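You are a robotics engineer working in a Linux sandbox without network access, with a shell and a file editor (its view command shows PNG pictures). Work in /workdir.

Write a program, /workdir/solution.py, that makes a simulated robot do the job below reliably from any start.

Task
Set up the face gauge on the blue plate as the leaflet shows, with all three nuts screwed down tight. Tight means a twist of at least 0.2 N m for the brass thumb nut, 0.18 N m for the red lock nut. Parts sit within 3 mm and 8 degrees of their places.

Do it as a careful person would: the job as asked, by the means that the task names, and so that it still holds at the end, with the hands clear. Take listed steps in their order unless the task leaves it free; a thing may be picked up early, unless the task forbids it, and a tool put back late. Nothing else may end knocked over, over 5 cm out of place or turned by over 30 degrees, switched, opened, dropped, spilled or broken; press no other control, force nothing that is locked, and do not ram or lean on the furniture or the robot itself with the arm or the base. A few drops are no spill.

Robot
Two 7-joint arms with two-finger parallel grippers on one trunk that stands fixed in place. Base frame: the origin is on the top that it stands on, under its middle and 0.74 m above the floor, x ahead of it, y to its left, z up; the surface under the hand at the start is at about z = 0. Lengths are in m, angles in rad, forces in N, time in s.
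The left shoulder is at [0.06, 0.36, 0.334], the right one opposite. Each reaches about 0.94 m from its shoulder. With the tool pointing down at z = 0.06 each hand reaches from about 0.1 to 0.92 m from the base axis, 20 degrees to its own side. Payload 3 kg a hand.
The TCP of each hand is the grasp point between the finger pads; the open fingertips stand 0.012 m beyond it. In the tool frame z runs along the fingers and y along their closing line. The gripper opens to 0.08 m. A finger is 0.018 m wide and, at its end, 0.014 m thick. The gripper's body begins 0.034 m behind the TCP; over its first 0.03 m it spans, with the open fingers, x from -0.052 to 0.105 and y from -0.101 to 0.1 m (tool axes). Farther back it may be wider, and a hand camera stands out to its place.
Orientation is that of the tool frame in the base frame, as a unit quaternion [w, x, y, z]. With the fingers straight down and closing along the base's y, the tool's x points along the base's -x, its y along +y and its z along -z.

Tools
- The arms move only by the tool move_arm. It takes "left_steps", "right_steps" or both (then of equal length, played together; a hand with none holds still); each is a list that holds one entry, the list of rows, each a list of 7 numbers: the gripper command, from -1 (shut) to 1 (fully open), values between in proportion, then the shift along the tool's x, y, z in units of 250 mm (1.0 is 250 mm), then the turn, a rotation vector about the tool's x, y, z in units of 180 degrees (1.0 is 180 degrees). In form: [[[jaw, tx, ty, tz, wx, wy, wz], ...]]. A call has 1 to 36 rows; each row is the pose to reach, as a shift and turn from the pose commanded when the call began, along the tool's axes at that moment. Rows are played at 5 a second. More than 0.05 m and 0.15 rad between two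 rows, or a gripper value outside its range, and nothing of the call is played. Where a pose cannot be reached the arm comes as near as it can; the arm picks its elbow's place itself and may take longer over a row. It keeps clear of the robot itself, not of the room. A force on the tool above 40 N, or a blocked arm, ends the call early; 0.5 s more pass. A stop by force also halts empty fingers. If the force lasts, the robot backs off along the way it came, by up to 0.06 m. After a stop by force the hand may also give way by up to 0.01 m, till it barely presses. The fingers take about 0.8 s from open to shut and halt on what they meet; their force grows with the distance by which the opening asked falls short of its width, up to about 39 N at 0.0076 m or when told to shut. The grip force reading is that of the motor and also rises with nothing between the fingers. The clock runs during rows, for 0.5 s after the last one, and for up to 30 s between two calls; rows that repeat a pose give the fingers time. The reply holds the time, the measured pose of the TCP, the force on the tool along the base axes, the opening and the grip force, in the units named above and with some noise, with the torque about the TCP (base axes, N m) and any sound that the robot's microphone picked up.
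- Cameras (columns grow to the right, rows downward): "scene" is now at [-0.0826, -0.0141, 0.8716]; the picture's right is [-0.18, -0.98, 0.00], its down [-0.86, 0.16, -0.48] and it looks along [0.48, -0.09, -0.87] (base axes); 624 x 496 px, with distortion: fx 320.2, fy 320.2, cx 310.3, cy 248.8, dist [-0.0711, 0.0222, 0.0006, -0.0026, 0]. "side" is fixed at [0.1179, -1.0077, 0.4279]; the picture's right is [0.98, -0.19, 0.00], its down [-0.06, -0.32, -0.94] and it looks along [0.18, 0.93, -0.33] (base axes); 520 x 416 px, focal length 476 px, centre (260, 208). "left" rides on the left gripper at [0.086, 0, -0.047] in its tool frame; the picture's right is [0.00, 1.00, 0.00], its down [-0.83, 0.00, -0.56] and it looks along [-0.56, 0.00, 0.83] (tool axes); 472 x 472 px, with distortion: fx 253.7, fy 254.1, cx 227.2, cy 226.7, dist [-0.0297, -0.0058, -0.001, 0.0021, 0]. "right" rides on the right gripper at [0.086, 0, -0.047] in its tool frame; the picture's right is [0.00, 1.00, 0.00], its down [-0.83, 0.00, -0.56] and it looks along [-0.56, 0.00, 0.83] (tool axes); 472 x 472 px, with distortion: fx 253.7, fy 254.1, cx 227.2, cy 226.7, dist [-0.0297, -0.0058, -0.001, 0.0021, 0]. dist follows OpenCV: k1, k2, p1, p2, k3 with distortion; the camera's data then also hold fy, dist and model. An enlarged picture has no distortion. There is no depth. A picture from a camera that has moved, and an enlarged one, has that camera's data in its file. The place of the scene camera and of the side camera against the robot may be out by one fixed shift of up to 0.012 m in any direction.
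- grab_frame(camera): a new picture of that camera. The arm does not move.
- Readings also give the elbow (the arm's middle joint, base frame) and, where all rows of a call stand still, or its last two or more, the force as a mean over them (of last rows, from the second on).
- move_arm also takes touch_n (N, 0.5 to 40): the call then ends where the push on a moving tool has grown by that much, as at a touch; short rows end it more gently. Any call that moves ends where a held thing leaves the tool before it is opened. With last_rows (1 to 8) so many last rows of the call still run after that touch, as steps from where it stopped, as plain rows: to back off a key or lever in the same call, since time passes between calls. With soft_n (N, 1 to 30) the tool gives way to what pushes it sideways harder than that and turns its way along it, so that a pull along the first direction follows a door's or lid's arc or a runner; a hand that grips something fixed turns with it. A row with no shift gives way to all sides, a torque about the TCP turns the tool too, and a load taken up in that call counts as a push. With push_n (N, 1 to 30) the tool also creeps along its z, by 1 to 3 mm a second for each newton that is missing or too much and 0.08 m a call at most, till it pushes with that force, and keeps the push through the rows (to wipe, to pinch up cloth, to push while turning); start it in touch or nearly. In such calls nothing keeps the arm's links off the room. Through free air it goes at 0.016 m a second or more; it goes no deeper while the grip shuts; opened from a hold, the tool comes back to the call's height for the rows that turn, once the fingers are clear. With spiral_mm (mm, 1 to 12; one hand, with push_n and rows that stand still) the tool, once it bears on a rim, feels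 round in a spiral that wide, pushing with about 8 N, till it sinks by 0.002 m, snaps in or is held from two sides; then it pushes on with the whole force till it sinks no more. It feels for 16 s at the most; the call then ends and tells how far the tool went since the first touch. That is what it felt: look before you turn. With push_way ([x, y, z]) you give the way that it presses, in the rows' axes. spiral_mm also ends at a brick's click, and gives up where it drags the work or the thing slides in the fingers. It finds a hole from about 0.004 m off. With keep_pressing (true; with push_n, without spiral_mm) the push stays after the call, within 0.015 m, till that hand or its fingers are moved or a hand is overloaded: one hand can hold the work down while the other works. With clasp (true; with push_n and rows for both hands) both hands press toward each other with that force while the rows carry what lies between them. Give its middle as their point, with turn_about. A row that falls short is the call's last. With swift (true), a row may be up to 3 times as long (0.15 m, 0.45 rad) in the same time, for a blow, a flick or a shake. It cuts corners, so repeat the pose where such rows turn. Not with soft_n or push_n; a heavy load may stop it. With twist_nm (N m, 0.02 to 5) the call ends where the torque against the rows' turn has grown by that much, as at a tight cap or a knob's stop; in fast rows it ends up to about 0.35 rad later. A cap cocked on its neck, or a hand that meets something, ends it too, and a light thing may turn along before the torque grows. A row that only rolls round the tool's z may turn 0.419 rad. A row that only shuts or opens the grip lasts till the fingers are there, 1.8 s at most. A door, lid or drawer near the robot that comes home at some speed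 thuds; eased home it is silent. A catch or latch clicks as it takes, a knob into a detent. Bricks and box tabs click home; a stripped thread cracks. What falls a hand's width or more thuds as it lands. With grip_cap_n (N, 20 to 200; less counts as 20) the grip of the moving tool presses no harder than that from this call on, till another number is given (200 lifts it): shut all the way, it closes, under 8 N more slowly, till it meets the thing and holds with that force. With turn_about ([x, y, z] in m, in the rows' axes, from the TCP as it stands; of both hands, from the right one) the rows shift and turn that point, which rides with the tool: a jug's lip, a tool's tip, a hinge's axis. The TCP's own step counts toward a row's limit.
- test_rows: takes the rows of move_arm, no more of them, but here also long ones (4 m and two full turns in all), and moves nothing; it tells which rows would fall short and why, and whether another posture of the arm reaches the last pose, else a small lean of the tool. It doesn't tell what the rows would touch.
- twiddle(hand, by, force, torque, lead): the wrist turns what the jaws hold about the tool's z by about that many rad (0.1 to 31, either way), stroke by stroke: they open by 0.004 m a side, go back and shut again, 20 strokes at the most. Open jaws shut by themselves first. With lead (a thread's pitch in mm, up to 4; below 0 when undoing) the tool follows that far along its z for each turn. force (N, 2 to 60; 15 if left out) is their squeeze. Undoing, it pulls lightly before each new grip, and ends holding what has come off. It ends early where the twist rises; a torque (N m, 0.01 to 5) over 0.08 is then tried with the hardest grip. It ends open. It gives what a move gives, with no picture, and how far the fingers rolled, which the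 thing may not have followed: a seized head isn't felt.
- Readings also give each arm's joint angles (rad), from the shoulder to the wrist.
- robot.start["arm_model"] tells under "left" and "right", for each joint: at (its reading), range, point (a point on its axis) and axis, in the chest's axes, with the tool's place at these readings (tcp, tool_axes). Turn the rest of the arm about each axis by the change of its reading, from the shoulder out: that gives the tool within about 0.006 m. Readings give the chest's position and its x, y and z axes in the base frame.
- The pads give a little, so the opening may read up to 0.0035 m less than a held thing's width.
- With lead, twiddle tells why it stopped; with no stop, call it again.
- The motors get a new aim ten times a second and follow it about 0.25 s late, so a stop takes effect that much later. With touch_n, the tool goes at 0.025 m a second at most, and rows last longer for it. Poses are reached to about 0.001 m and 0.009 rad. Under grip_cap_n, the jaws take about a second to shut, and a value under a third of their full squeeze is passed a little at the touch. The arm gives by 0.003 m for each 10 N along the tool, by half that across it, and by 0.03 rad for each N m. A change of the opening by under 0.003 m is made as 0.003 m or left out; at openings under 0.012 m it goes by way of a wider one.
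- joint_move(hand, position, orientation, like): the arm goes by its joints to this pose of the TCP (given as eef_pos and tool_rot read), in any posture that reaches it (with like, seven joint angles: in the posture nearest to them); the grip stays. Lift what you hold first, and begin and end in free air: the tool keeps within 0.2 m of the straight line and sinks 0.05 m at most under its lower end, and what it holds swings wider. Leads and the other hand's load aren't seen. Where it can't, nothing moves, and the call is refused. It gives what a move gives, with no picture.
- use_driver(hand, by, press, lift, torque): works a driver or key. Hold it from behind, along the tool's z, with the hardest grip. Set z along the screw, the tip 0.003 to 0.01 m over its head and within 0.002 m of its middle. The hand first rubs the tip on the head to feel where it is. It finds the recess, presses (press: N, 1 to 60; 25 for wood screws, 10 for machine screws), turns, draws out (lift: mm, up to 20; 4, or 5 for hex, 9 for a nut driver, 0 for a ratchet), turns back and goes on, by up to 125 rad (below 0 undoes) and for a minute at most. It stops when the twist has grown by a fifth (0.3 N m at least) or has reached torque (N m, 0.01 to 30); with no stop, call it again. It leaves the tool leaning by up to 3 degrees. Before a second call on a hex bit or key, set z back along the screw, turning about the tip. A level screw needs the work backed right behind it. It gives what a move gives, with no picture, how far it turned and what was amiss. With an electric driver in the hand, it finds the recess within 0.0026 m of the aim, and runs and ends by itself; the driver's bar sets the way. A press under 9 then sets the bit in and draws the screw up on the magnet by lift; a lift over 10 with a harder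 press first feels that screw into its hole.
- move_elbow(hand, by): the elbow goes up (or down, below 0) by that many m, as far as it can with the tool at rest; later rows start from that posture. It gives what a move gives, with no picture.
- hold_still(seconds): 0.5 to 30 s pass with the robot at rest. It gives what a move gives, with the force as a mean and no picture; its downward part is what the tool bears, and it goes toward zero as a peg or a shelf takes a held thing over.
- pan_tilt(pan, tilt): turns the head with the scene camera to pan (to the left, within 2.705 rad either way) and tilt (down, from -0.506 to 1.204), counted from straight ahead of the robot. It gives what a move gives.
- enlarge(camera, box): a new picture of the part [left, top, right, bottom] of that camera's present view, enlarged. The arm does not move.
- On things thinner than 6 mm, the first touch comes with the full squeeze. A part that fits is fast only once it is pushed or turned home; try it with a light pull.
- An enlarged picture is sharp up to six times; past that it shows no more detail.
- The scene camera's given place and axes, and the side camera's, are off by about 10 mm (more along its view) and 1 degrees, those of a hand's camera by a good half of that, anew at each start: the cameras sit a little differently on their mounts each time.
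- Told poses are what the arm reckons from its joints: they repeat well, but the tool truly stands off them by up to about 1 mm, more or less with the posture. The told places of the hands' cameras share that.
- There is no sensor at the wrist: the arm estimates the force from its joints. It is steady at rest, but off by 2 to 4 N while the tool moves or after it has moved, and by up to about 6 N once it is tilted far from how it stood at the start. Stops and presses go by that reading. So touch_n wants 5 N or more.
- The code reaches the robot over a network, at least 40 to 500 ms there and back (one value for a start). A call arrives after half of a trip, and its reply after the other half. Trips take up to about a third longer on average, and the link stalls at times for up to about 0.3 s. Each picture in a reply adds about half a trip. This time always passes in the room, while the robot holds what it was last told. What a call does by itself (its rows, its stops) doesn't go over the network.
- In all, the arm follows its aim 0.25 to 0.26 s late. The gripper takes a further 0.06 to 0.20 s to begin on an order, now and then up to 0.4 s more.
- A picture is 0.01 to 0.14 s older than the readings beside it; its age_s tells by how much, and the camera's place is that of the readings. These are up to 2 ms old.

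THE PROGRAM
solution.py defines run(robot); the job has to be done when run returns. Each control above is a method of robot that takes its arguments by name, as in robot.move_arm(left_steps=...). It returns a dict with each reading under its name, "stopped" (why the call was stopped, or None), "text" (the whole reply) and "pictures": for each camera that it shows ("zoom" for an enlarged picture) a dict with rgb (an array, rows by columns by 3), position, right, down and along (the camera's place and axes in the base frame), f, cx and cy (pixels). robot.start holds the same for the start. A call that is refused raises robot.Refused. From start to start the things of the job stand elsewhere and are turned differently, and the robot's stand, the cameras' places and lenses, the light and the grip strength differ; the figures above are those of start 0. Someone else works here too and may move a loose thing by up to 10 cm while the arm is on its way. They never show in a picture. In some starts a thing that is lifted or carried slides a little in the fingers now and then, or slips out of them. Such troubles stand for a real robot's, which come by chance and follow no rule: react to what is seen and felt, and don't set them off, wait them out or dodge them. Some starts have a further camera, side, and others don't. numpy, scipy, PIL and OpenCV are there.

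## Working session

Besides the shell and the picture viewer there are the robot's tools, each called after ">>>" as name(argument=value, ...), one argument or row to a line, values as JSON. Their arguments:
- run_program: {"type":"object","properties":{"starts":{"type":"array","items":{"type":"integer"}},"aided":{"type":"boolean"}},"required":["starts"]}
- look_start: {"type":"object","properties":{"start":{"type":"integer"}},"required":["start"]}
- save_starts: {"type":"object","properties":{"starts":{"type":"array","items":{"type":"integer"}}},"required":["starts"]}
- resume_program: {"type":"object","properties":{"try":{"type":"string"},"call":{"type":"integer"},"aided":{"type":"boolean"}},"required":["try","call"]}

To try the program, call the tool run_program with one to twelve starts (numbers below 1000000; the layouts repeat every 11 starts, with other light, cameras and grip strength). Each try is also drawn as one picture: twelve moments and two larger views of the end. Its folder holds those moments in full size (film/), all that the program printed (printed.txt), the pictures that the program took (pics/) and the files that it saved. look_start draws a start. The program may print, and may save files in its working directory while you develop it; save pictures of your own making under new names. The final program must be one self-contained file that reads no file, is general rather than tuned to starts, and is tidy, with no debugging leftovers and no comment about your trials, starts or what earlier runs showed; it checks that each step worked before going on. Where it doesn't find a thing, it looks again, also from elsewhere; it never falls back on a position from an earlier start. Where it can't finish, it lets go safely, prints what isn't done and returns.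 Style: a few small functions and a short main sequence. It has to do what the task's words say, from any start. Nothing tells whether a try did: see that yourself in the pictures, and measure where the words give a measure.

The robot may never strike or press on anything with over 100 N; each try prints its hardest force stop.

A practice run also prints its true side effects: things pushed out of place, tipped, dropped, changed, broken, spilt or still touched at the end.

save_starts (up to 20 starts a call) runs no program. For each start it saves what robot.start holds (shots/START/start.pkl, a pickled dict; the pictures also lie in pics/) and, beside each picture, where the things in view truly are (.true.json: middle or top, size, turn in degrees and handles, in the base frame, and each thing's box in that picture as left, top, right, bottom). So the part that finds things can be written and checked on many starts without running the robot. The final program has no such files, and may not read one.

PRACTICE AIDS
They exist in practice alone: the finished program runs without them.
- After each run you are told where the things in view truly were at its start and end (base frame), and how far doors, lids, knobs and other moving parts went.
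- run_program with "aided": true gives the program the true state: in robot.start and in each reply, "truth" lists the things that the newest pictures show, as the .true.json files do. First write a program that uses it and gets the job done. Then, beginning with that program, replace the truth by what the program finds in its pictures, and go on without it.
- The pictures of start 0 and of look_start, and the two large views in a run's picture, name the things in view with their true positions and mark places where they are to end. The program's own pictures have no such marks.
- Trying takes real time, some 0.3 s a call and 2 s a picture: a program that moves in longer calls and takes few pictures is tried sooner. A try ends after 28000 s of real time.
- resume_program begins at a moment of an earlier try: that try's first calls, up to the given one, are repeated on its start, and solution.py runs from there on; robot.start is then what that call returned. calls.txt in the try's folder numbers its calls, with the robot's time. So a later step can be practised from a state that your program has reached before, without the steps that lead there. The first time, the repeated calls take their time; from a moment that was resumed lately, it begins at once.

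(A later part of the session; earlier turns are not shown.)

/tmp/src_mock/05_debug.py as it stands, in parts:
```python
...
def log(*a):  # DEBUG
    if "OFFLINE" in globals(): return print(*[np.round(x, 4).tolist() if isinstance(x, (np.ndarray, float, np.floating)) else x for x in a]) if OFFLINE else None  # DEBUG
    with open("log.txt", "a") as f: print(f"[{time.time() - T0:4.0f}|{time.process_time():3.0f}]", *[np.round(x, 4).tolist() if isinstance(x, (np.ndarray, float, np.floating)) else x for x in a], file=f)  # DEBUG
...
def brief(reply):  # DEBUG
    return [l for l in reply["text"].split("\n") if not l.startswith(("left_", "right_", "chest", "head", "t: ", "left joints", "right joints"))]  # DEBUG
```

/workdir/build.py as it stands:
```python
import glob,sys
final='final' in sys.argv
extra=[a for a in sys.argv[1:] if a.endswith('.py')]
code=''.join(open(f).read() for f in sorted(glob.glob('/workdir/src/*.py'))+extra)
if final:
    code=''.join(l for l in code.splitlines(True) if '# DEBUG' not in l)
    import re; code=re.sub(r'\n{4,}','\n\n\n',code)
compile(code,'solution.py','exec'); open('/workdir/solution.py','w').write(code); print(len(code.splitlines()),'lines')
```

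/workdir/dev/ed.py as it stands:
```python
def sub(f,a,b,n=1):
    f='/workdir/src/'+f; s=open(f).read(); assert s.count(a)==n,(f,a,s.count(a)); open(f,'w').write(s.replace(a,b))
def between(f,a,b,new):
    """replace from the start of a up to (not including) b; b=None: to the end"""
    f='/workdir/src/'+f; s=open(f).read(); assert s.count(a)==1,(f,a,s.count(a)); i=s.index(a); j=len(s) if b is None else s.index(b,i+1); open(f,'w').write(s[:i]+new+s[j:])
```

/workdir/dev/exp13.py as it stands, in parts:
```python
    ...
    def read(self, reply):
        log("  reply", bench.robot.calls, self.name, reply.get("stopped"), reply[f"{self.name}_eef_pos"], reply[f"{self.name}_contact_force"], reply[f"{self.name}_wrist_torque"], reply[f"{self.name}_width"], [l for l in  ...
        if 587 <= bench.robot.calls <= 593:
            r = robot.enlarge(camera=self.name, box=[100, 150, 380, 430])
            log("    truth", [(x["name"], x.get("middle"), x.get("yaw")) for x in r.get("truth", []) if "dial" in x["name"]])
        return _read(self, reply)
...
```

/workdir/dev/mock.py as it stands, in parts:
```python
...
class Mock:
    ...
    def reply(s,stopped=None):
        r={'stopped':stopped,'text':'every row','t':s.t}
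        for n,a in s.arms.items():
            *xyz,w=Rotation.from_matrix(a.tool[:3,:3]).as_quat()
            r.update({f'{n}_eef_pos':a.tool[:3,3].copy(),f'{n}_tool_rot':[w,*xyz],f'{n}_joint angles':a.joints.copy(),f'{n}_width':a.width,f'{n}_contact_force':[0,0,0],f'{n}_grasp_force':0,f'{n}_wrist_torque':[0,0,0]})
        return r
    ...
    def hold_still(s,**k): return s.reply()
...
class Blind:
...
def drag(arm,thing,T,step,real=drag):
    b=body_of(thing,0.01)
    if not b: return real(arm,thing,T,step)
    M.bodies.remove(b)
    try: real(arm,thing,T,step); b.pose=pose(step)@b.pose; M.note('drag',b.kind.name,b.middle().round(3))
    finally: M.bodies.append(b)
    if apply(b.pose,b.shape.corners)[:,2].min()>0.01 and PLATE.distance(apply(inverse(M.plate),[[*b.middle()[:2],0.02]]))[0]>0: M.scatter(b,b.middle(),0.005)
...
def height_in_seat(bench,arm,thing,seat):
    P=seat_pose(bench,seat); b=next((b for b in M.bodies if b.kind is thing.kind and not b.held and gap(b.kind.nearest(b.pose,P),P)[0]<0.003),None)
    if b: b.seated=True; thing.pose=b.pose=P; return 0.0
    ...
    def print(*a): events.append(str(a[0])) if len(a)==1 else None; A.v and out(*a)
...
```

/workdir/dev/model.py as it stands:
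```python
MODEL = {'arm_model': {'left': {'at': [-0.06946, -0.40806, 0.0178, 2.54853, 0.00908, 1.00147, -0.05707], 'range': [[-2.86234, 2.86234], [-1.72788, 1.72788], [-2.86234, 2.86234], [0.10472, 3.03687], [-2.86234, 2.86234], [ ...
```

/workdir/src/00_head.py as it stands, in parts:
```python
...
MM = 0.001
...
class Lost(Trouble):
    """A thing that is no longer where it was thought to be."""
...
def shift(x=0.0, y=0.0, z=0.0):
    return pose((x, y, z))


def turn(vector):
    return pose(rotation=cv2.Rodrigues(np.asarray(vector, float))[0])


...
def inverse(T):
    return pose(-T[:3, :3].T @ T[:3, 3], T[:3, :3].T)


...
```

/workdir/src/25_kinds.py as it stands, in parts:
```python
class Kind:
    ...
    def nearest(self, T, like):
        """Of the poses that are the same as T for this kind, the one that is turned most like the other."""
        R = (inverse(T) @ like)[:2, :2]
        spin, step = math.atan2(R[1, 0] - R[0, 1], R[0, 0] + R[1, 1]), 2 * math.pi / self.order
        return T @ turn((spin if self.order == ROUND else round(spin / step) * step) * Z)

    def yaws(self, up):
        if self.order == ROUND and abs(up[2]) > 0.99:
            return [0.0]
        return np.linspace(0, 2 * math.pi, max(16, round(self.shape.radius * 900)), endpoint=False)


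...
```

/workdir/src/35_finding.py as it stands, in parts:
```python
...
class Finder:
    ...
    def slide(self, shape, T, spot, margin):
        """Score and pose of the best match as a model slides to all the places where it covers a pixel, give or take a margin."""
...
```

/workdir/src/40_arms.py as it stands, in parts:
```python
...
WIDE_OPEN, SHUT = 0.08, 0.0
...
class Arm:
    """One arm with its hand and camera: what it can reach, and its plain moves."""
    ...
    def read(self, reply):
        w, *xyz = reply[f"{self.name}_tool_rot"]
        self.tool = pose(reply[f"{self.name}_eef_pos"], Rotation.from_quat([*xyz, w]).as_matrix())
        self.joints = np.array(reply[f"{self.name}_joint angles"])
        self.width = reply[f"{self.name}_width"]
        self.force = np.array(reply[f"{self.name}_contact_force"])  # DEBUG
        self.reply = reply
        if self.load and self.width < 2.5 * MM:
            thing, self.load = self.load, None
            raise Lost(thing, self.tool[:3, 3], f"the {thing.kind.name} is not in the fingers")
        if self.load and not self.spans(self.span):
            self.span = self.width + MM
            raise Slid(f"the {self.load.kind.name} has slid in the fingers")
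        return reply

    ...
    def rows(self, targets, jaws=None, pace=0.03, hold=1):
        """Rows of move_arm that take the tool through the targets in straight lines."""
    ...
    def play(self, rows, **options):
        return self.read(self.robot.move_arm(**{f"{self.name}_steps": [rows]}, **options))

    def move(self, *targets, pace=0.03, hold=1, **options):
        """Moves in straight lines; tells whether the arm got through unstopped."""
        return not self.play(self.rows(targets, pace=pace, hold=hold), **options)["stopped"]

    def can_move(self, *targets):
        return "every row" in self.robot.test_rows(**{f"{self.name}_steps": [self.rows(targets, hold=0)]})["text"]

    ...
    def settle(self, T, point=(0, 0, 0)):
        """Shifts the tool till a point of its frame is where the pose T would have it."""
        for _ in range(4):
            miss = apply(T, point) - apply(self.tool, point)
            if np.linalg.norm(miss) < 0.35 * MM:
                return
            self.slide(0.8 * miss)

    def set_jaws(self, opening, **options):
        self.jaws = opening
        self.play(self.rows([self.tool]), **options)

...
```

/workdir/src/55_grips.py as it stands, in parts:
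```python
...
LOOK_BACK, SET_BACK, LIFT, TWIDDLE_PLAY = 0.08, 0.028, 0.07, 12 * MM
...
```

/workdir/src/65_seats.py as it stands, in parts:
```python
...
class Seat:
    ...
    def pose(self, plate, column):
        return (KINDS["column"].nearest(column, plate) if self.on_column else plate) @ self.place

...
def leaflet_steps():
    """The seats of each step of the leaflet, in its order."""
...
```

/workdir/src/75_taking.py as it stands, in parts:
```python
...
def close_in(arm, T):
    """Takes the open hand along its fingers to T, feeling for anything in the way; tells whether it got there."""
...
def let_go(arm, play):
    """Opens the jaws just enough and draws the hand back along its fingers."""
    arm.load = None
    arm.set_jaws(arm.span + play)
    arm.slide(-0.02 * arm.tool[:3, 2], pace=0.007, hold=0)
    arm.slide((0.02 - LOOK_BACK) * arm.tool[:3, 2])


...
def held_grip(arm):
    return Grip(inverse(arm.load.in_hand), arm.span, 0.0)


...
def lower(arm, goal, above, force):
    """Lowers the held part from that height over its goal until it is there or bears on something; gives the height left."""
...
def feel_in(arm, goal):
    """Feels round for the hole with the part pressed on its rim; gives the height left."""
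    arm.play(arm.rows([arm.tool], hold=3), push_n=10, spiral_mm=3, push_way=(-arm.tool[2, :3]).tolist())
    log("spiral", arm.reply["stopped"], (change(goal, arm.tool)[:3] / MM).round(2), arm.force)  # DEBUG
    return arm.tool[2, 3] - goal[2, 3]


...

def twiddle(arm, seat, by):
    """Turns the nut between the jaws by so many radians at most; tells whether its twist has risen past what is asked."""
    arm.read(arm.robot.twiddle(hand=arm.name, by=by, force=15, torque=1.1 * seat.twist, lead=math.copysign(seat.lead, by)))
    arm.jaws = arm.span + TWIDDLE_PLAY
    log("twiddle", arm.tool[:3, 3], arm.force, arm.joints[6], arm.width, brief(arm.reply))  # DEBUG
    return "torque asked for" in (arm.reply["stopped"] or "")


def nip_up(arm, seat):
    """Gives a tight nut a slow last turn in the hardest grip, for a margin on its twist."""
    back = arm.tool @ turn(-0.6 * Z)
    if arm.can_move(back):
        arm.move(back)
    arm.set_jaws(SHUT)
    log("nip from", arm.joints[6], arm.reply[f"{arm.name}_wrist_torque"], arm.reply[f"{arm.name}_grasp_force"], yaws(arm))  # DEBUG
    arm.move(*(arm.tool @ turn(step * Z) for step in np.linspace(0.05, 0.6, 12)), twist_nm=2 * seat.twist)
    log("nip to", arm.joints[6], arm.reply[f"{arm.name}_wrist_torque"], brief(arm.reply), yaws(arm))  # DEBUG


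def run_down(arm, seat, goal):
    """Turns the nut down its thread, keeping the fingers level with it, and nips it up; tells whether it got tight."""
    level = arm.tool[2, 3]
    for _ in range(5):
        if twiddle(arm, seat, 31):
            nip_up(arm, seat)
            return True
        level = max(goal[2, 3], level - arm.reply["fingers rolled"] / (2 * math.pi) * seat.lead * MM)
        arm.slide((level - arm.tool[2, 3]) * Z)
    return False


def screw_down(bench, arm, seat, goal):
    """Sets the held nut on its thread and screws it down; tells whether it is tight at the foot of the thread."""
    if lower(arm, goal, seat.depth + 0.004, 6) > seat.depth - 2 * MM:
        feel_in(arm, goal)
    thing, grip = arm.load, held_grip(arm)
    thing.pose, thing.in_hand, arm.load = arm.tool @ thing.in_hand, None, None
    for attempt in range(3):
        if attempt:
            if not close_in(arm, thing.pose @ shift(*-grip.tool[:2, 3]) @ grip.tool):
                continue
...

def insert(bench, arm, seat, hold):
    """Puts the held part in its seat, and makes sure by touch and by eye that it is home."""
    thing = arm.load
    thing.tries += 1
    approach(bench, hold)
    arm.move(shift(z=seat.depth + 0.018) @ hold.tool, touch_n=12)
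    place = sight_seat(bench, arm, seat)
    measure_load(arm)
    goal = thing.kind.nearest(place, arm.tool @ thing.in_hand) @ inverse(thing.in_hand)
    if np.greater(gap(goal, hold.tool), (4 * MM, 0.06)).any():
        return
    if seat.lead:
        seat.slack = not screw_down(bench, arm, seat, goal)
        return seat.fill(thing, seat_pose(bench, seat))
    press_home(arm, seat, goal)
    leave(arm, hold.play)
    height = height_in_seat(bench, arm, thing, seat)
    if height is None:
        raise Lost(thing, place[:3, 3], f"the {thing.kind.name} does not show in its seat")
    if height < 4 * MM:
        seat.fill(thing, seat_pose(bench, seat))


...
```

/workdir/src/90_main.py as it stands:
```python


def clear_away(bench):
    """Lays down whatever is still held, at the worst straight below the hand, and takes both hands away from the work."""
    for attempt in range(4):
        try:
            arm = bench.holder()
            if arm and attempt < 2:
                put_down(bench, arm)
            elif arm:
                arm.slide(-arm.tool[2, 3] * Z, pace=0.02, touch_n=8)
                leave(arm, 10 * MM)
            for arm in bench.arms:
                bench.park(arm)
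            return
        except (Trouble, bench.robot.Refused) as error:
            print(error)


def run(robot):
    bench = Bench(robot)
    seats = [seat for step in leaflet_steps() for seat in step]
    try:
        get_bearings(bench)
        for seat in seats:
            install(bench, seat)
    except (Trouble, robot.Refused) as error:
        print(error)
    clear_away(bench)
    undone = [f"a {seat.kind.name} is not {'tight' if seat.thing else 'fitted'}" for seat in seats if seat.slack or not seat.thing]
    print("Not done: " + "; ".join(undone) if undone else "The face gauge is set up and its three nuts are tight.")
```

```bash
cd /workdir; cut -c1-300 runs/038_start6007/log.txt
```

```text
[ 664|  2] left [0.2955, 0.0391, 0.0842] 26.8 0.0252
[ 753|  2] tw 31 0.05 15 [0.2951, 0.0397, 0.0816] 0.35 ['fingers rolled: 6.213', 'strokes: 11'] [-90.0, 91.0, 27.0, 122.0]
[ 844|  2] tw 31 0.05 15 [0.2947, 0.04, 0.0818] 0.46 ['fingers rolled: 6.248', 'strokes: 11'] [-90.0, 91.0, 31.0, 122.0]
[ 948|  2] tw 31 0.05 15 [0.295, 0.0396, 0.0809] 0.57 ['fingers rolled: 6.248', 'strokes: 11'] [-90.0, 91.0, 36.0, 122.0]
[1007|  2] tw 31 0.05 15 [0.2949, 0.0397, 0.0804] -1.82 ['fingers rolled: 5.777', 'strokes: 6', 'stopped: the twist at the wrist rose to the torque asked for'] [-90.0, 91.0, 75.0, 122.0]
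[1020|  2] tw -1 1 60 [0.2949, 0.0397, 0.0806] -0.92 ['fingers rolled: -0.995', 'strokes: 1'] [-90.0, 91.0, 133.0, 122.0]
[1041|  2] tw 2.6 0.1 15 [0.2947, 0.0394, 0.0802] -3.17 ['fingers rolled: 2.601', 'strokes: 2'] [-90.0, 91.0, -16.0, 122.0]
[1055|  2] tw -1 1 60 [0.2951, 0.0396, 0.0803] -2.29 ['fingers rolled: -0.995', 'strokes: 1'] [-90.0, 91.0, 42.0, 122.0]
[1088|  2] tw 2.6 0.15 15 [0.2948, 0.04, 0.0811] -2.69 ['fingers rolled: 2.601', 'strokes: 2'] [-90.0, 91.0, -106.0, 122.0]
[1104|  2] tw -1 1 60 [0.2948, 0.0399, 0.0812] -1.84 ['fingers rolled: -0.995', 'strokes: 1'] [-90.0, 91.0, -49.0, 122.0]
[1141|  2] tw 2.6 0.2 15 [0.2951, 0.0409, 0.0802] -2.24 ['fingers rolled: 2.601', 'strokes: 3'] [-90.0, 91.0, 163.0, 122.0]
[1156|  3] tw -1 1 60 [0.2946, 0.0397, 0.0803] -1.36 ['fingers rolled: -0.995', 'strokes: 1'] [-90.0, 91.0, -140.0, 122.0]
[1192|  3] tw 2.6 0.22 15 [0.2944, 0.0397, 0.081] -1.78 ['fingers rolled: 2.601', 'strokes: 3'] [-90.0, 91.0, 72.0, 122.0]
[1209|  3] tw -1 1 60 [0.2945, 0.0396, 0.0811] -0.91 ['fingers rolled: -0.995', 'strokes: 1'] [-90.0, 91.0, 129.0, 122.0]
[1230|  3] tw 2.6 0.25 15 [0.2947, 0.0401, 0.0803] -3.17 ['fingers rolled: 2.601', 'strokes: 2'] [-90.0, 91.0, -19.0, 122.0]
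[1245|  3] tw -1 1 60 [0.2944, 0.0399, 0.0804] -2.28 ['fingers rolled: -0.995', 'strokes: 1'] [-90.0, 91.0, 38.0, 122.0]
[1276|  3] tw 2.6 0.3 15 [0.2947, 0.0399, 0.0803] -2.7 ['fingers rolled: 2.601', 'strokes: 2'] [-90.0, 91.0, -110.0, 122.0]
[1291|  3] nip 0.05 0.6 None (26.8, 0.0248) [-0.16, 0.23, -0.04] [1.4, 2.3, 0.8] [] [-90.0, 91.0, -142.0, 122.0]
[1310|  3] nip 0.05 0.6 None (26.7, 0.0248) [-0.08, 0.15, -0.02] [1.5, 0.5, -0.4] [] [-90.0, 91.0, -173.0, 122.0]
[1322|  3] nip 0.4 0.8 None (27.3, 0.0252) [-0.18, 0.09, 0.1] [1.7, 2.0, 1.1] [] [-90.0, 91.0, 141.0, 122.0]
[1342|  3] nip 0.02 0.4 None (26.0, 0.0252) [-0.23, 0.15, 0.06] [1.7, 1.0, 1.0] [] [-90.0, 91.0, 118.0, 122.0]
[1359|  3] nip 0.05 0.6 0.004 (27.2, 0.0252) [-0.12, 0.32, 0.08] [-0.1, 1.2, 1.3] [] [-90.0, 91.0, 84.0, 122.0]
[1378|  3] nip 0.05 0.6 -0.004 (27.1, 0.0252) [-0.1, 0.13, 0.14] [3.3, 0.4, -0.2] [] [-90.0, 91.0, 50.0, 122.0]
[1399|  3] dz -0.003 0.05 0.6 None (27.3, 0.0248) [-0.29, 0.16, 0.14] [0.7, 1.8, 1.0] [] [-90.0, 91.0, 15.0, 122.0]
[1419|  3] dz 0.003 0.05 0.6 None (27.2, 0.0245) [-0.24, 0.15, -0.1] [2.4, 0.8, 0.7] [] [-90.0, 90.0, 5.0, 122.0]
[1438|  3] tw -1 1 60 [0.2962, 0.0395, 0.0813] -1.83 ['fingers rolled: -0.995', 'strokes: 1'] [-90.0, 90.0, 62.0, 122.0]
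[1473|  3] tw 2.6 0.2 60 [0.2951, 0.0396, 0.0803] -1.79 ['fingers rolled: 0.733', 'strokes: 2', 'stopped: the twist at the wrist rose to the torque asked for'] [-90.0, 90.0, 9.0, 122.0]
[1489|  3] tw -1 1 60 [0.295, 0.0399, 0.0803] -0.91 ['fingers rolled: -0.995', 'strokes: 1'] [-90.0, 90.0, 67.0, 122.0]
[1530|  3] tw 2.6 0.2 15 [0.295, 0.0394, 0.0817] -2.82 ['fingers rolled: 2.601', 'strokes: 3'] [-90.0, 90.0, 10.0, 122.0]
[1544|  3] nip 0.05 0.6 None (27.2, 0.0245) [-0.11, 0.16, -0.1] [0.8, -0.6, 0.7] [] [-90.0, 90.0, 5.0, 122.0]
```

```bash
cd /workdir && cat > dev/exp14.py <<'EOF'

def run(robot):
    robot.start.update(MODEL)
    arm = next(Arm(robot, n) for n in ("left", "right") if 0.022 < robot.start[n + "_width"] < 0.028)
    arm.span, arm.jaws, OPEN = 0.0262, SHUT, 0.0342
    centre = np.array([0.295, 0.04, 0])
    tz = lambda: arm.reply[arm.name + "_wrist_torque"][2]
    def nut():
        return [x["yaw"] for x in robot.grab_frame(camera=arm.name).get("truth", []) if "brass" in x["name"]][:1]
    def tw(by, torque, force=15):
        arm.read(robot.twiddle(hand=arm.name, by=by, force=force, torque=torque, lead=math.copysign(1.25, by))); arm.jaws = 0.0382
        log("tw", by, torque, force, arm.tool[:3, 3], round(arm.joints[6], 2), brief(arm.reply), nut())
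        return "torque asked" in (arm.reply["stopped"] or "")
    def release():
        a = tz(); arm.read(robot.hold_still(seconds=0.5)); b = tz(); arm.set_jaws(OPEN); c = tz(); arm.read(robot.hold_still(seconds=0.5))
        return f"end {a - tz():.2f} still {b - tz():.2f} (bias {c} {tz()})"
    def spin(total, step, about=0.0, hold=0):
        c, n = shift(x=-about), max(1, round(abs(total) / step))
        if about: rows = arm.rows([arm.tool @ c @ turn(a * Z) @ inverse(c) for a in np.linspace(0, total, n + 1)[1:]], hold=hold)
        else: rows = [[arm.jaws / 0.04 - 1, 0, 0, 0, 0, 0, a / math.pi] for a in np.linspace(0, total, n + 1)[1:].tolist() + [total] * hold]
        arm.play(rows)
    def home(roll=0.0, dz=0.0):
        arm.set_jaws(OPEN); T = base @ turn(roll * Z) @ shift(z=-dz); arm.move(T); arm.settle(T)
    def undo():
        home(0.2); arm.set_jaws(SHUT); spin(-0.45, 0.1); arm.set_jaws(OPEN)
    def nip(tag, step=0.05, total=1.0, about=0.0, dz=0.0, push=None, fresh=True):
        if fresh: undo()
        home(-total / 2, dz)
        if about: arm.slide(about * arm.tool[:3, 0])
        arm.set_jaws(SHUT); g = arm.reply[arm.name + "_grasp_force"], arm.width
        if push is not None: arm.slide(arm.tool[:3, :3] @ push); about += push[0]
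        f = arm.force
        spin(total, step, about)
        log(tag, step, total, g, f, arm.reply["stopped"], release(), nut())
    level = arm.tool[2, 3]; foot = level - 0.0078
    for _ in range(2):
        if tw(31, 0.22): break
        level = max(foot, level - arm.reply["fingers rolled"] / (2 * math.pi) * 1.25 * MM)
        arm.slide((level - arm.tool[2, 3]) * Z)
    tw(5, 0.22)
    j = arm.joints[6]; spin(j + 1.0, 0.3) if True else None
    log("joint", j, arm.joints[6])
    base = pose(centre + foot * Z, arm.tool[:3, :3])
    nip("first", fresh=False)
    undo(); home(-0.4); log("undone", nut())
    for i in range(14):
        arm.set_jaws(SHUT); spin(0.06, 0.03); log("curve", round(arm.joints[6], 3), release(), nut())
    nip("plain"); nip("again", fresh=False); nip("again", fresh=False)
    nip("slow", 0.02, 0.7); nip("brisk", 0.12, 1.2); nip("fast", 0.4, 1.6)
    for dz in (-0.002, 0.002, 0.004, 0.006): nip(f"dz {dz}", dz=dz)
    for about in (0.003, -0.003, 0.006): nip(f"off {about}", about=about)
    nip("push x", push=np.array([0.0015, 0, 0])); nip("push y", push=np.array([0, 0.002, 0])); nip("push z", push=np.array([0, 0, 0.002]))
    undo(); home(); tw(2, 0.22, 60)
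    undo(); home(); tw(2, 5, 60)
    undo(); home(); tw(2, 0.22, 15)
    nip("last", fresh=False)
EOF
python build.py dev/model.py dev/exp14.py
```

```text
2401 lines
```

>>> resume_program(
  try="037_start6007",
  call=386,
  aided=true,
)

```text
start 6007: the program ran to its end; ended at 1396 s after 468 calls; force stops 0; side effects: none; picture: runs/039_start6007/film.png
truly, at the start (base frame, m): rest button middle [0.135, 0.172, 0.012], turned 163.0 degrees; rest button middle [0.457, 0.045, 0.012], turned -16.0 degrees; rest button middle [0.412, 0.122, 0.012], turned -98.0 degrees; centring pilot middle [0.426, 0.324, 0.025], turned -140.0 degrees; green-banded ring middle [0.132, -0.081, 0.008], turned 12.0 degrees; riser sleeve middle [0.398, -0.341, 0.014], turned -44.0 degrees; strap clamp middle [0.116, 0.083, 0.006], turned 141.0 degrees; riser sleeve middle [0.212, -0.268, 0.014], turned 145.0 degrees; strap clamp middle [0.374, -0.239, 0.006], turned 159.0 degrees; square column middle [0.269, 0.181, 0.056], turned -88.0 degrees; dial gauge middle [0.449, -0.063, 0.015], turned 174.0 degrees; brass thumb nut middle [0.2, -0.056, 0.008], turned 37.0 degrees; brass thumb nut middle [0.366, -0.419, 0.008], turned 122.0 degrees; red lock nut middle [0.191, -0.199, 0.008], turned -117.0 degrees; leaflet middle [0.628, -0.076, 0.133], turned -91.0 degrees; dial stand middle [0.425, 0.19, 0.025], turned -90.0 degrees
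truly, at the end (base frame, m): rest button middle [0.315, -0.01, 0.022], turned -76.0 degrees; rest button middle [0.285, 0.007, 0.022], turned -173.0 degrees; centring pilot middle [0.295, -0.01, 0.032], turned 57.0 degrees; green-banded ring middle [0.295, -0.01, 0.042], turned 41.0 degrees; riser sleeve middle [0.295, -0.059, 0.036], turned -46.0 degrees; strap clamp middle [0.295, -0.059, 0.055], turned -90.0 degrees; riser sleeve middle [0.295, 0.04, 0.036], turned 158.0 degrees; strap clamp middle [0.295, 0.039, 0.055], turned 89.0 degrees; square column middle [0.269, 0.181, 0.056], turned -88.0 degrees; dial gauge middle [0.449, -0.063, 0.015], turned 174.0 degrees; brass thumb nut middle [0.295, 0.04, 0.068], turned -5.0 degrees; brass thumb nut middle [0.366, -0.419, 0.008], turned 122.0 degrees; red lock nut middle [0.191, -0.199, 0.008], turned -117.0 degrees; pin rack middle [0.244, 0.196, 0.011], turned -88.0 degrees; dial stand middle [0.425, 0.19, 0.025], turned -90.0 degrees; leaflet middle [0.628, -0.076, 0.133], turned -91.0 degrees
```

```bash
cd /workdir; cut -c1-260 runs/039_start6007/log.txt
```

```text
[  95|  2] tw 31 0.22 15 [0.295, 0.0401, 0.0796] -3.43 ['fingers rolled: 19.897', 'strokes: 7'] [-32.0]
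[ 193|  2] tw 31 0.22 15 [0.295, 0.0398, 0.0787] -3.36 ['fingers rolled: 15.708', 'strokes: 6'] [149.0]
[ 259|  2] tw 5 0.22 15 [0.2952, 0.0396, 0.0779] -2.44 ['fingers rolled: 2.967', 'strokes: 4', 'stopped: the twist at the wrist rose to the torque asked for'] [3.0]
[ 261|  2] joint -2.438 -1.192
[ 285|  2] first 0.05 1.0 (26.9, 0.0252) [0.2, -0.1, 0.6] None end 0.22 still 0.13 (bias -0.13 -0.13) [2.0]
[ 302|  2] undone [3.0]
[ 312|  2] curve -0.88 end 0.01 still -0.01 (bias 0.04 0.04) [3.0]
[ 323|  2] curve -0.941 end 0.02 still -0.05 (bias 0.12 0.12) [3.0]
[ 336|  2] curve -0.99 end 0.11 still -0.01 (bias 0.02 0.02) [3.0]
[ 348|  2] curve -1.028 end 0.29 still 0.22 (bias 0.09 0.09) [3.0]
[ 360|  2] curve -1.089 end 0.34 still 0.20 (bias 0.14 0.14) [2.0]
[ 371|  2] curve -1.148 end 0.24 still 0.12 (bias 0.17 0.17) [2.0]
[ 383|  2] curve -1.199 end 0.15 still 0.07 (bias 0.04 0.04) [2.0]
[ 394|  2] curve -1.246 end 0.18 still 0.07 (bias 0.02 0.01) [1.0]
[ 405|  2] curve -1.299 end 0.22 still 0.19 (bias 0.06 0.06) [1.0]
[ 416|  2] curve -1.351 end 0.07 still 0.01 (bias -0.04 -0.04) [1.0]
[ 427|  2] curve -1.403 end 0.05 still -0.01 (bias -0.14 -0.15) [1.0]
[ 437|  2] curve -1.457 end 0.14 still 0.07 (bias -0.07 -0.07) [1.0]
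[ 449|  2] curve -1.511 end 0.21 still 0.14 (bias -0.14 -0.13) [1.0]
[ 461|  2] curve -1.56 end 0.30 still 0.21 (bias 0.01 0.01) [1.0]
[ 497|  2] plain 0.05 1.0 (27.2, 0.0252) [5.3, -0.9, 1.1] None end 0.20 still 0.06 (bias -0.11 -0.11) [1.0]
[ 519|  2] again 0.05 1.0 (26.4, 0.0252) [1.2, 1.5, -0.1] None end 0.24 still 0.17 (bias -0.09 -0.08) [0.0]
[ 544|  2] again 0.05 1.0 (26.6, 0.0252) [-0.7, 1.0, -0.9] None end 0.22 still 0.18 (bias -0.06 -0.05) [-1.0]
[ 588|  2] slow 0.02 0.7 (26.9, 0.0252) [2.2, 1.2, 0.8] None end 0.08 still -0.06 (bias -0.02 -0.02) [-1.0]
[ 615|  3] brisk 0.12 1.2 (26.9, 0.0248) [0.1, 0.3, -0.6] None end 0.19 still 0.07 (bias 0.03 0.02) [-1.0]
[ 647|  3] fast 0.4 1.6 (27.2, 0.0252) [1.0, 1.3, -0.1] None end -0.08 still -0.11 (bias 0.11 0.11) [-1.0]
[ 685|  3] dz -0.002 0.05 1.0 (26.9, 0.0252) [0.5, 1.0, -0.3] None end 0.25 still 0.13 (bias -0.02 -0.02) [-2.0]
[ 722|  3] dz 0.002 0.05 1.0 (26.8, 0.0252) [1.4, 1.3, 1.8] None end 0.23 still 0.24 (bias 0.01 0.01) [-2.0]
[ 758|  3] dz 0.004 0.05 1.0 (26.7, 0.0252) [3.5, 0.8, -1.1] None end 0.30 still 0.26 (bias 0.01 0.01) [-2.0]
[ 794|  3] dz 0.006 0.05 1.0 (26.9, 0.0248) [-1.4, 3.3, 0.1] None end 0.29 still 0.21 (bias 0.12 0.11) [-2.0]
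[ 833|  3] off 0.003 0.05 1.0 (27.3, 0.0252) [0.3, -0.8, 0.6] None end 0.32 still 0.13 (bias -0.05 -0.05) [-3.0]
[ 872|  3] off -0.003 0.05 1.0 (27.1, 0.0252) [1.1, 1.4, 1.4] None end 0.22 still 0.24 (bias 0.05 0.05) [-3.0]
[ 904|  3] off 0.006 0.05 1.0 (27.2, 0.0252) [0.3, 1.3, 0.7] None end 0.04 still 0.03 (bias -0.09 -0.09) [-3.0]
[ 944|  3] push x 0.05 1.0 (26.8, 0.0248) [-1.9, -1.4, 1.0] None end 0.29 still 0.02 (bias 0.07 0.07) [-4.0]
[ 985|  3] push y 0.05 1.0 (27.2, 0.0248) [0.6, 3.8, 2.0] None end 0.28 still 0.19 (bias 0.1 0.1) [-4.0]
[1022|  3] push z 0.05 1.0 (27.4, 0.0248) [-0.3, 2.9, 8.4] None end 0.29 still 0.18 (bias 0.0 0.0) [-4.0]
[1061|  3] tw 2 0.22 60 [0.2953, 0.0399, 0.077] -1.63 ['fingers rolled: 0.384', 'strokes: 2', 'stopped: the twist at the wrist rose to the torque asked for'] [-4.0]
[1097|  3] tw 2 5 60 [0.2949, 0.0401, 0.0773] -2.92 ['fingers rolled: 2.007', 'strokes: 2'] [-4.0]
[1132|  3] tw 2 0.22 15 [0.295, 0.0395, 0.0768] -2.9 ['fingers rolled: 2.007', 'strokes: 2'] [-4.0]
[1160|  3] last 0.05 1.0 (27.0, 0.0248) [0.4, 0.9, 1.3] None end 0.26 still 0.17 (bias 0.03 0.03) [-5.0]
```

```bash
cd /workdir && cp -r src dev/bak/src_$(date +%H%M) && sed -n 1,32p src/65_seats.py; grep -n "slack\b" src/*.py; grep -n "twiddle\|wrist_torque" dev/mock.py
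```

```text
# ---------------------------------------------------------------- the leaflet

class Seat:
    """Where a part belongs: on the plate or on the column (mm), how deep it goes in, and for a nut its thread and twist."""

    def __init__(self, name, x, y, z, depth, yaw=0, on_column=False, lead=0.0, twist=0.0):
        self.kind, self.place = KINDS[name], shift(x * MM, y * MM, z * MM) @ turn(yaw * DEG * Z)
        self.depth, self.on_column, self.lead, self.twist = depth * MM, on_column, lead, twist
        self.thing, self.slack = None, False

    def pose(self, plate, column):
        return (KINDS["column"].nearest(column, plate) if self.on_column else plate) @ self.place

    def fill(self, thing, T):
        self.thing, thing.seated, thing.pose = thing, True, T


def leaflet_steps():
    """The seats of each step of the leaflet, in its order."""
    return [[Seat("button", *hole, 0, 12) for hole in BUTTON_HOLES],
            [Seat("pilot", 0, 0, 0, 15.4)],
            [Seat("ring", 0, 0, 12, 22)],
            [Seat("sleeve", *stud, 0, 51.4) for stud in STUDS],
            [Seat("clamp", *stud, 27.4, 24, yaw=-90 * np.sign(stud[1])) for stud in STUDS],
            [Seat("brass nut", *stud, 38.4, 13, lead=1.25, twist=0.2) for stud in STUDS],
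            [Seat("column", *SOCKET, 0, 17)],
            [Seat("dial", 0, 0, 58.2, 26.2, on_column=True)],
            [Seat("red nut", 0, 0, 72.1, 12.3, on_column=True, lead=1.0, twist=0.18)]]


src/30_vision.py:119:def fit(views, shape, T, slack=FREE, reaches=(10, 7, 5, 4, 3, 2, 2), covers=()):
src/30_vision.py:122:    slack tells how far each of the six parts of a nudge may be expected to go."""
src/30_vision.py:125:        stiffness = np.diag(1 / np.square(slack))
src/35_finding.py:163:    def fitted(self, shape, T, slack):
src/35_finding.py:164:        T = fit([self.view], shape, T, slack, (5, 4, 3, 3, 2, 2), self.known)
src/35_finding.py:166:            return fit([self.sharp], shape, T, slack, (4, 3, 2, 2), self.known) if self.sharp.f > self.view.f else T
src/35_finding.py:167:        fits = [fit([self.sharp], shape, pose(step) @ T, slack, (6, 4, 3, 2, 2), self.known) for step in (0 * Z, *circle(2, 0, sides=4))]
src/35_finding.py:168:        fits.append(fit([self.sharp], shape, self.snapped(shape, T), slack, (3, 2, 2), self.known))
src/40_arms.py:139:    def slack(self, joints):
src/40_arms.py:145:        return joints[self.slack(joints).min(1) > 0.02]
src/40_arms.py:149:        cramped = np.square(np.maximum(0.35 - self.slack(joints), 0)).sum(-1)
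src/50_world.py:105:    joints = joints[(arm.slack(joints).min(1) > 0.1) & (obstacles.arm_gaps(arm, joints).min(1) > 0.015)]
src/65_seats.py:11:        self.thing, self.slack = None, False
src/75_taking.py:198:        seat.slack = not screw_down(bench, arm, seat, goal)
src/90_main.py:30:    undone = [f"a {seat.kind.name} is not {'tight' if seat.thing else 'fitted'}" for seat in seats if seat.slack or not seat.thing]
25:            r.update({f'{n}_eef_pos':a.tool[:3,3].copy(),f'{n}_tool_rot':[w,*xyz],f'{n}_joint angles':a.joints.copy(),f'{n}_width':a.width,f'{n}_contact_force':[0,0,0],f'{n}_grasp_force':0,f'{n}_wrist_torque':[0,0,0]})
99:    def twiddle(s,hand,**k):
```

```bash
cd /workdir && cat > /tmp/e.py <<'EOF'
exec(open('/workdir/dev/ed.py').read())
between('75_taking.py','def twiddle(','def insert(','''def twiddle(arm, seat, by):
    """Turns the nut between the jaws by so many radians at most; tells whether it ended early, as the nut resisted."""
    arm.read(arm.robot.twiddle(hand=arm.name, by=by, force=15, torque=1.1 * seat.twist, lead=math.copysign(seat.lead, by)))
    arm.jaws = arm.span + TWIDDLE_PLAY
    log("twiddle", arm.tool[:3, 3], arm.force, arm.joints[6], arm.width, brief(arm.reply))  # DEBUG
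    return bool(arm.reply["stopped"])


def nip(arm, seat):
    """Gives the nut a short slow turn in the hardest grip; gives its twist, which is what leaves the wrist as the jaws open."""
    back = arm.tool @ turn(-0.36 * Z)
    if arm.can_move(back):
        arm.move(back)
    arm.set_jaws(SHUT)
    arm.move(*(arm.tool @ turn(step * Z) for step in np.linspace(0.05, 0.3, 6)), hold=0, twist_nm=3 * seat.twist)
    held = arm.twist
    log("nip", arm.joints[6], arm.reply[f"{arm.name}_grasp_force"], arm.reply["stopped"], arm.force)  # DEBUG
    arm.set_jaws(arm.span + TWIDDLE_PLAY)
    log("  twist", held - arm.twist, yaws(arm))  # DEBUG
    return held - arm.twist


def run_down(arm, seat, goal):
    """Turns the nut down with the fingers level with it, and nips it to half again its twist if the grip allows; gives the twist."""
    level, twist = arm.tool[2, 3], 0.0
    for _ in range(5):
        resists = twiddle(arm, seat, 31)
        level = max(goal[2, 3], level - arm.reply["fingers rolled"] / (2 * math.pi) * seat.lead * MM)
        arm.slide((level - arm.tool[2, 3]) * Z)
        for _ in range(8):
            if (resists or level == goal[2, 3]) and twist < 1.5 * seat.twist:
                twist = max(twist, nip(arm, seat))
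        if twist > seat.twist:
            break
    return twist


def screw_down(bench, arm, seat, goal):
    """Sets the held nut on its thread and screws it down; gives the twist that it bore at the foot of the thread."""
    if lower(arm, goal, seat.depth + 0.004, 6) > seat.depth - 2 * MM:
        feel_in(arm, goal)
    thing, grip, twist, jammed = arm.load, held_grip(arm), 0.0, False
    thing.pose, thing.in_hand, arm.load = arm.tool @ thing.in_hand, None, None
    for attempt in range(3):
        if attempt and not close_in(arm, thing.pose @ shift(*-grip.tool[:2, 3]) @ grip.tool):
            continue
        if jammed:
            twiddle(arm, seat, -2 * math.pi)
        twist = run_down(arm, seat, goal)
        thing.pose = thing.kind.nearest(thing.pose, arm.tool @ inverse(grip.tool))
        let_go(arm, TWIDDLE_PLAY)
        height = height_in_seat(bench, arm, thing, seat)
        if height is None and twist < seat.twist:
            raise Lost(thing, goal[:3, 3], f"the {thing.kind.name} is not on its thread")
        jammed = (height or 0) > 4 * MM
        if twist > seat.twist and not jammed:
            break
    return 0.0 if jammed else twist


''')
sub('75_taking.py','seat.slack = not screw_down(bench, arm, seat, goal)','seat.borne = screw_down(bench, arm, seat, goal)')
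sub('65_seats.py','self.thing, self.slack = None, False','self.thing, self.borne = None, 0.0')
sub('40_arms.py','''        self.width = reply[f"{self.name}_width"]
''','''        self.width, self.twist = reply[f"{self.name}_width"], -self.tool[:3, 2] @ reply[f"{self.name}_wrist_torque"]
''')
between('90_main.py','    undone = [',None,'''    undone = [f"a {seat.kind.name} is not {'tight' if seat.thing else 'fitted'}" for seat in seats if seat.borne < seat.twist or not seat.thing]
    print("Twist of the nuts in N m:", ", ".join(f"{seat.borne:.2f}" for seat in seats if seat.lead))
    print("Not done: " + "; ".join(undone) if undone else "The face gauge is set up and its three nuts are tight.")
''')
EOF
python /tmp/e.py; cat > dev/exp15.py <<'EOF'

def run(robot):
    robot.start.update(MODEL)
    arm = next(Arm(robot, n) for n in ("left", "right") if 0.022 < robot.start[n + "_width"] < 0.028)
    arm.span, arm.jaws = 0.0262, SHUT
    seat = leaflet_steps()[5][0]
    log("RESULT", run_down(arm, seat, shift(z=-0.0078) @ arm.tool))
    for _ in range(6): nip(arm, seat)
EOF
python build.py dev/model.py dev/exp15.py; sed -n 62,135p dev/mock.py | cut -c1-240
```

```text
2361 lines
    def joint_move(s,hand,position,orientation,like):
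        s.calls['joint']+=1; a=s.arms[hand]; J=np.linspace(a.joints,like,int(np.abs(like-a.joints).max()/0.05)+2); g=s.guard(a,J)
        if g.min()<min(g[0],0)-0.003: s.note('refused',hand,round(g.min(),3)); raise s.Refused('no way')
        ob=Obstacles(s.solids())
        for j in J[1:]: s.put(a,j,a.frames(j)[0,-1],ob)
        s.trouble(a); return s.reply()
    def walk(s,a,rows):
        j,T0=a.joints,a.tool
        for row in rows:
            T=T0@nudge(np.eye(4),np.r_[np.array(row[1:4])*0.25,np.array(row[4:])*math.pi]); j=a.follow(j,T)
            if j is None: return
            yield j,T
    def test_rows(s,**k):
        (n,rows),=k.items(); return {'text':'every row' if len(list(s.walk(s.arms[n[:-6]],rows[0])))==len(rows[0]) else 'no'}
    def move_arm(s,touch_n=None,push_n=None,spiral_mm=None,push_way=None,twist_nm=None,**k):
        s.calls['move']+=1; (n,rows),=k.items(); a,rows=s.arms[n[:-6]],rows[0]; want=(rows[0][0]+1)*0.04
        assert len(rows)<=36,len(rows)
        R=np.array([[0]*7]+rows); assert np.linalg.norm(np.diff(R[:,1:4],axis=0),axis=1).max()*0.25<=0.05 and np.linalg.norm(np.diff(R[:,4:],axis=0),axis=1).max()*math.pi<=0.15
        if want>0.001:
            a.width=want
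            for b in s.bodies:
                if a in b.held:
                    del b.held[a]
                    if not b.held and not s.near_seat(b):
                        h=apply(b.pose,b.shape.corners)[:,2].min(); up=max(b.kind.rests,key=lambda u:max(b.pose[2,:3]@S[:3,:3]@u for S in symmetries(b.kind)))
                        s.note('laid',b.kind.name,b.middle().round(3),round(h*1000,1)); b.pose=shift(z=-h)@b.pose
                        if max(b.pose[2,:3]@S[:3,:3]@up for S in symmetries(b.kind))<0.97: s.scatter(b,b.middle(),0.005)
        elif not any(a in b.held for b in s.bodies):
            w=a.width; a.width=0
            for b in s.bodies:
                p=apply(inverse(a.tool)@b.pose,b.shape.cloud); p=p[(np.abs(p[:,0])<0.009)&(np.abs(p[:,2]-0.0025)<0.0095)&(np.abs(p[:,1])<w/2+0.001)]
                if len(p)>2: a.width=np.ptp(p[:,1])-0.0012; b.held[a]=inverse(a.tool)@b.pose; break
        steps=list(s.walk(a,rows)); ob=Obstacles(s.solids(*[b for b in s.bodies if b.kind.name.endswith('nut') and s.near_seat(b)])); moved=steps and gap(a.tool,steps[-1][1])[0]>1e-4
        for j,T in steps if moved else (): s.put(a,j,T,ob)
        if len(steps)<len(rows): s.note('short',a.name,a.tool[:3,3].round(3))
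        if moved and a.tool[2,3]>0.09: s.trouble(a)
        return s.reply()
    def twiddle(s,hand,**k):
        a=s.arms[hand]; a.width=0.039
        for b in s.bodies: b.held.pop(a,None)
        return {**s.reply('torque asked for'),'fingers rolled':15}
    def hold_still(s,**k): return s.reply()
    def pan_tilt(s,**k): return s.reply()
class Blind:
    number=0; camera='scene'; pose=np.eye(4); told=np.eye(4)
    def __init__(s,at=None): s.at=at; s.balls=[]
    def reduced(s,f): return s
    def scale(s,p): return 1
def look(arm,points,border=0): arm.read(arm.robot.hold_still()); return Blind(np.reshape(points,(-1,3)).mean(0))
Arm.look=look
fit=lambda views,shape,T,*a,**k:T; support=lambda *a,**k:1.0
find_plate=lambda view:M.plate; find_leaflet=lambda view:M.leaflet; sight_plate=lambda v,p:(1,M.plate); solve_mounts=lambda s,p:(M.plate,{'left':np.eye(4),'right':np.eye(4)})
def bench_picture(bench):
    for arm in bench.arms: bench.park(arm)
    M.calls['head']+=1; return Blind()
def calibrate(bench,plate,real=calibrate):
    def named(arm,points,border=0): v=look(arm,points); v.camera=arm.name; return v
    Arm.look=named; real(bench,plate); Arm.look=look
def body_of(thing,within):
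    return min((b for b in M.bodies if b.kind is thing.kind and not b.held and not b.seated and np.linalg.norm(b.middle()-thing.middle())<within),key=lambda b:np.linalg.norm(b.middle()-thing.middle()),default=None)
def survey(bench,view,passes):
    sees=lambda p:view.at is None or np.linalg.norm((p-view.at)[:2])<0.12
    for t in bench.loose():
        if sees(t.middle()) and not body_of(t,0.005): bench.things.remove(t)
    for b in M.bodies:
        if sees(b.middle()) and not b.held and not b.seated and bench.missing(b.kind) and not any(body_of(t,0.005) is b for t in bench.loose()):
            bench.things.append(Thing(b.kind,shift(*M.rng.normal(size=2)*0.0007)@b.pose))
def inspect(bench,arm,thing):
    b=body_of(thing,0.015)
    if not b: raise Lost(thing,thing.middle(),f'the {thing.kind.name} is not where it was seen')
    thing.pose,thing.examined=thing.kind.nearest(b.pose,thing.pose),True
def measure_load(arm,slid=0):
    arm.read(M.hold_still()); b=next(b for b in M.bodies if M.arms[arm.name] in b.held); arm.load.in_hand=b.kind.nearest(b.held[M.arms[arm.name]],arm.load.in_hand)
def drag(arm,thing,T,step,real=drag):
```

```bash
cd /workdir && python - <<'EOF'
s=open('dev/mock.py').read()
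if 'def nip(' not in s:
    s=s.replace("def drag(arm,thing,T,step,real=drag):","def nip(arm,seat,real=nip): real(arm,seat); return 0.35\ndef drag(arm,thing,T,step,real=drag):")
    open('dev/mock.py','w').write(s)
EOF
export OMP_NUM_THREADS=1; nohup python dev/mock.py -t 0 -s 41 -f 9 6 8 > /tmp/m1.txt 2>&1 &
sleep 1; tail -c 900 solution.py
```

```text
t': [[0.06, -0.36, 0.0], [0.06, -0.36, 0.0], [0.1152, -0.3486, 0.311], [0.1925, -0.3239, 0.2963], [0.5539, -0.2077, 0.1953], [0.5539, -0.2077, 0.1953], [0.6376, -0.1804, 0.0883]], 'axis': [[0.0, 0.0, 1.0], [-0.2027, 0.9792, 0.0], [0.1747, 0.0362, 0.984], [-0.3012, 0.9534, 0.0184], [0.8468, 0.2763, -0.4546], [-0.3101, 0.9507, 0.0002], [0.0003, 0.0003, -1.0]], 'slides': [0.0, 0.0, 0.0, 0.0, 0.0, 0.0, 0.0], 'tcp': [0.6376, -0.1804, -0.0117], 'tool_axes': [[-1.0, 0.0006, -0.0003], [0.0006, 1.0, 0.0003], [0.0003, 0.0003, -1.0]]}}, 'chest position': [0.0001, -0.0, 0.3339]}

def run(robot):
    robot.start.update(MODEL)
    arm = next(Arm(robot, n) for n in ("left", "right") if 0.022 < robot.start[n + "_width"] < 0.028)
    arm.span, arm.jaws = 0.0262, SHUT
    seat = leaflet_steps()[5][0]
    log("RESULT", run_down(arm, seat, shift(z=-0.0078) @ arm.tool))
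    for _ in range(6): nip(arm, seat)
```

>>> resume_program(
  try="037_start6007",
  call=386,
  aided=true,
)

```text
start 6007: the program ran to its end; ended at 901 s after 90 calls; force stops 0; side effects: none; picture: runs/040_start6007/film.png
truly, at the start (base frame, m): rest button middle [0.135, 0.172, 0.012], turned 163.0 degrees; rest button middle [0.457, 0.045, 0.012], turned -16.0 degrees; rest button middle [0.412, 0.122, 0.012], turned -98.0 degrees; centring pilot middle [0.426, 0.324, 0.025], turned -140.0 degrees; green-banded ring middle [0.132, -0.081, 0.008], turned 12.0 degrees; riser sleeve middle [0.398, -0.341, 0.014], turned -44.0 degrees; strap clamp middle [0.116, 0.083, 0.006], turned 141.0 degrees; riser sleeve middle [0.212, -0.268, 0.014], turned 145.0 degrees; strap clamp middle [0.374, -0.239, 0.006], turned 159.0 degrees; square column middle [0.269, 0.181, 0.056], turned -88.0 degrees; dial gauge middle [0.449, -0.063, 0.015], turned 174.0 degrees; brass thumb nut middle [0.2, -0.056, 0.008], turned 37.0 degrees; brass thumb nut middle [0.366, -0.419, 0.008], turned 122.0 degrees; red lock nut middle [0.191, -0.199, 0.008], turned -117.0 degrees; leaflet middle [0.628, -0.076, 0.133], turned -91.0 degrees; dial stand middle [0.425, 0.19, 0.025], turned -90.0 degrees
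truly, at the end (base frame, m): rest button middle [0.315, -0.01, 0.022], turned -76.0 degrees; centring pilot middle [0.295, -0.01, 0.032], turned 57.0 degrees; green-banded ring middle [0.295, -0.01, 0.042], turned 41.0 degrees; riser sleeve middle [0.295, -0.059, 0.036], turned -46.0 degrees; strap clamp middle [0.295, -0.059, 0.055], turned -90.0 degrees; riser sleeve middle [0.295, 0.04, 0.036], turned 158.0 degrees; strap clamp middle [0.295, 0.039, 0.055], turned 90.0 degrees; square column middle [0.269, 0.181, 0.056], turned -88.0 degrees; dial gauge middle [0.449, -0.063, 0.015], turned 174.0 degrees; brass thumb nut middle [0.295, 0.04, 0.068], turned 0.0 degrees; brass thumb nut middle [0.366, -0.419, 0.008], turned 122.0 degrees; red lock nut middle [0.191, -0.199, 0.008], turned -117.0 degrees; pin rack middle [0.244, 0.196, 0.011], turned -88.0 degrees; dial stand middle [0.425, 0.19, 0.025], turned -90.0 degrees; leaflet middle [0.628, -0.076, 0.133], turned -91.0 degrees
```

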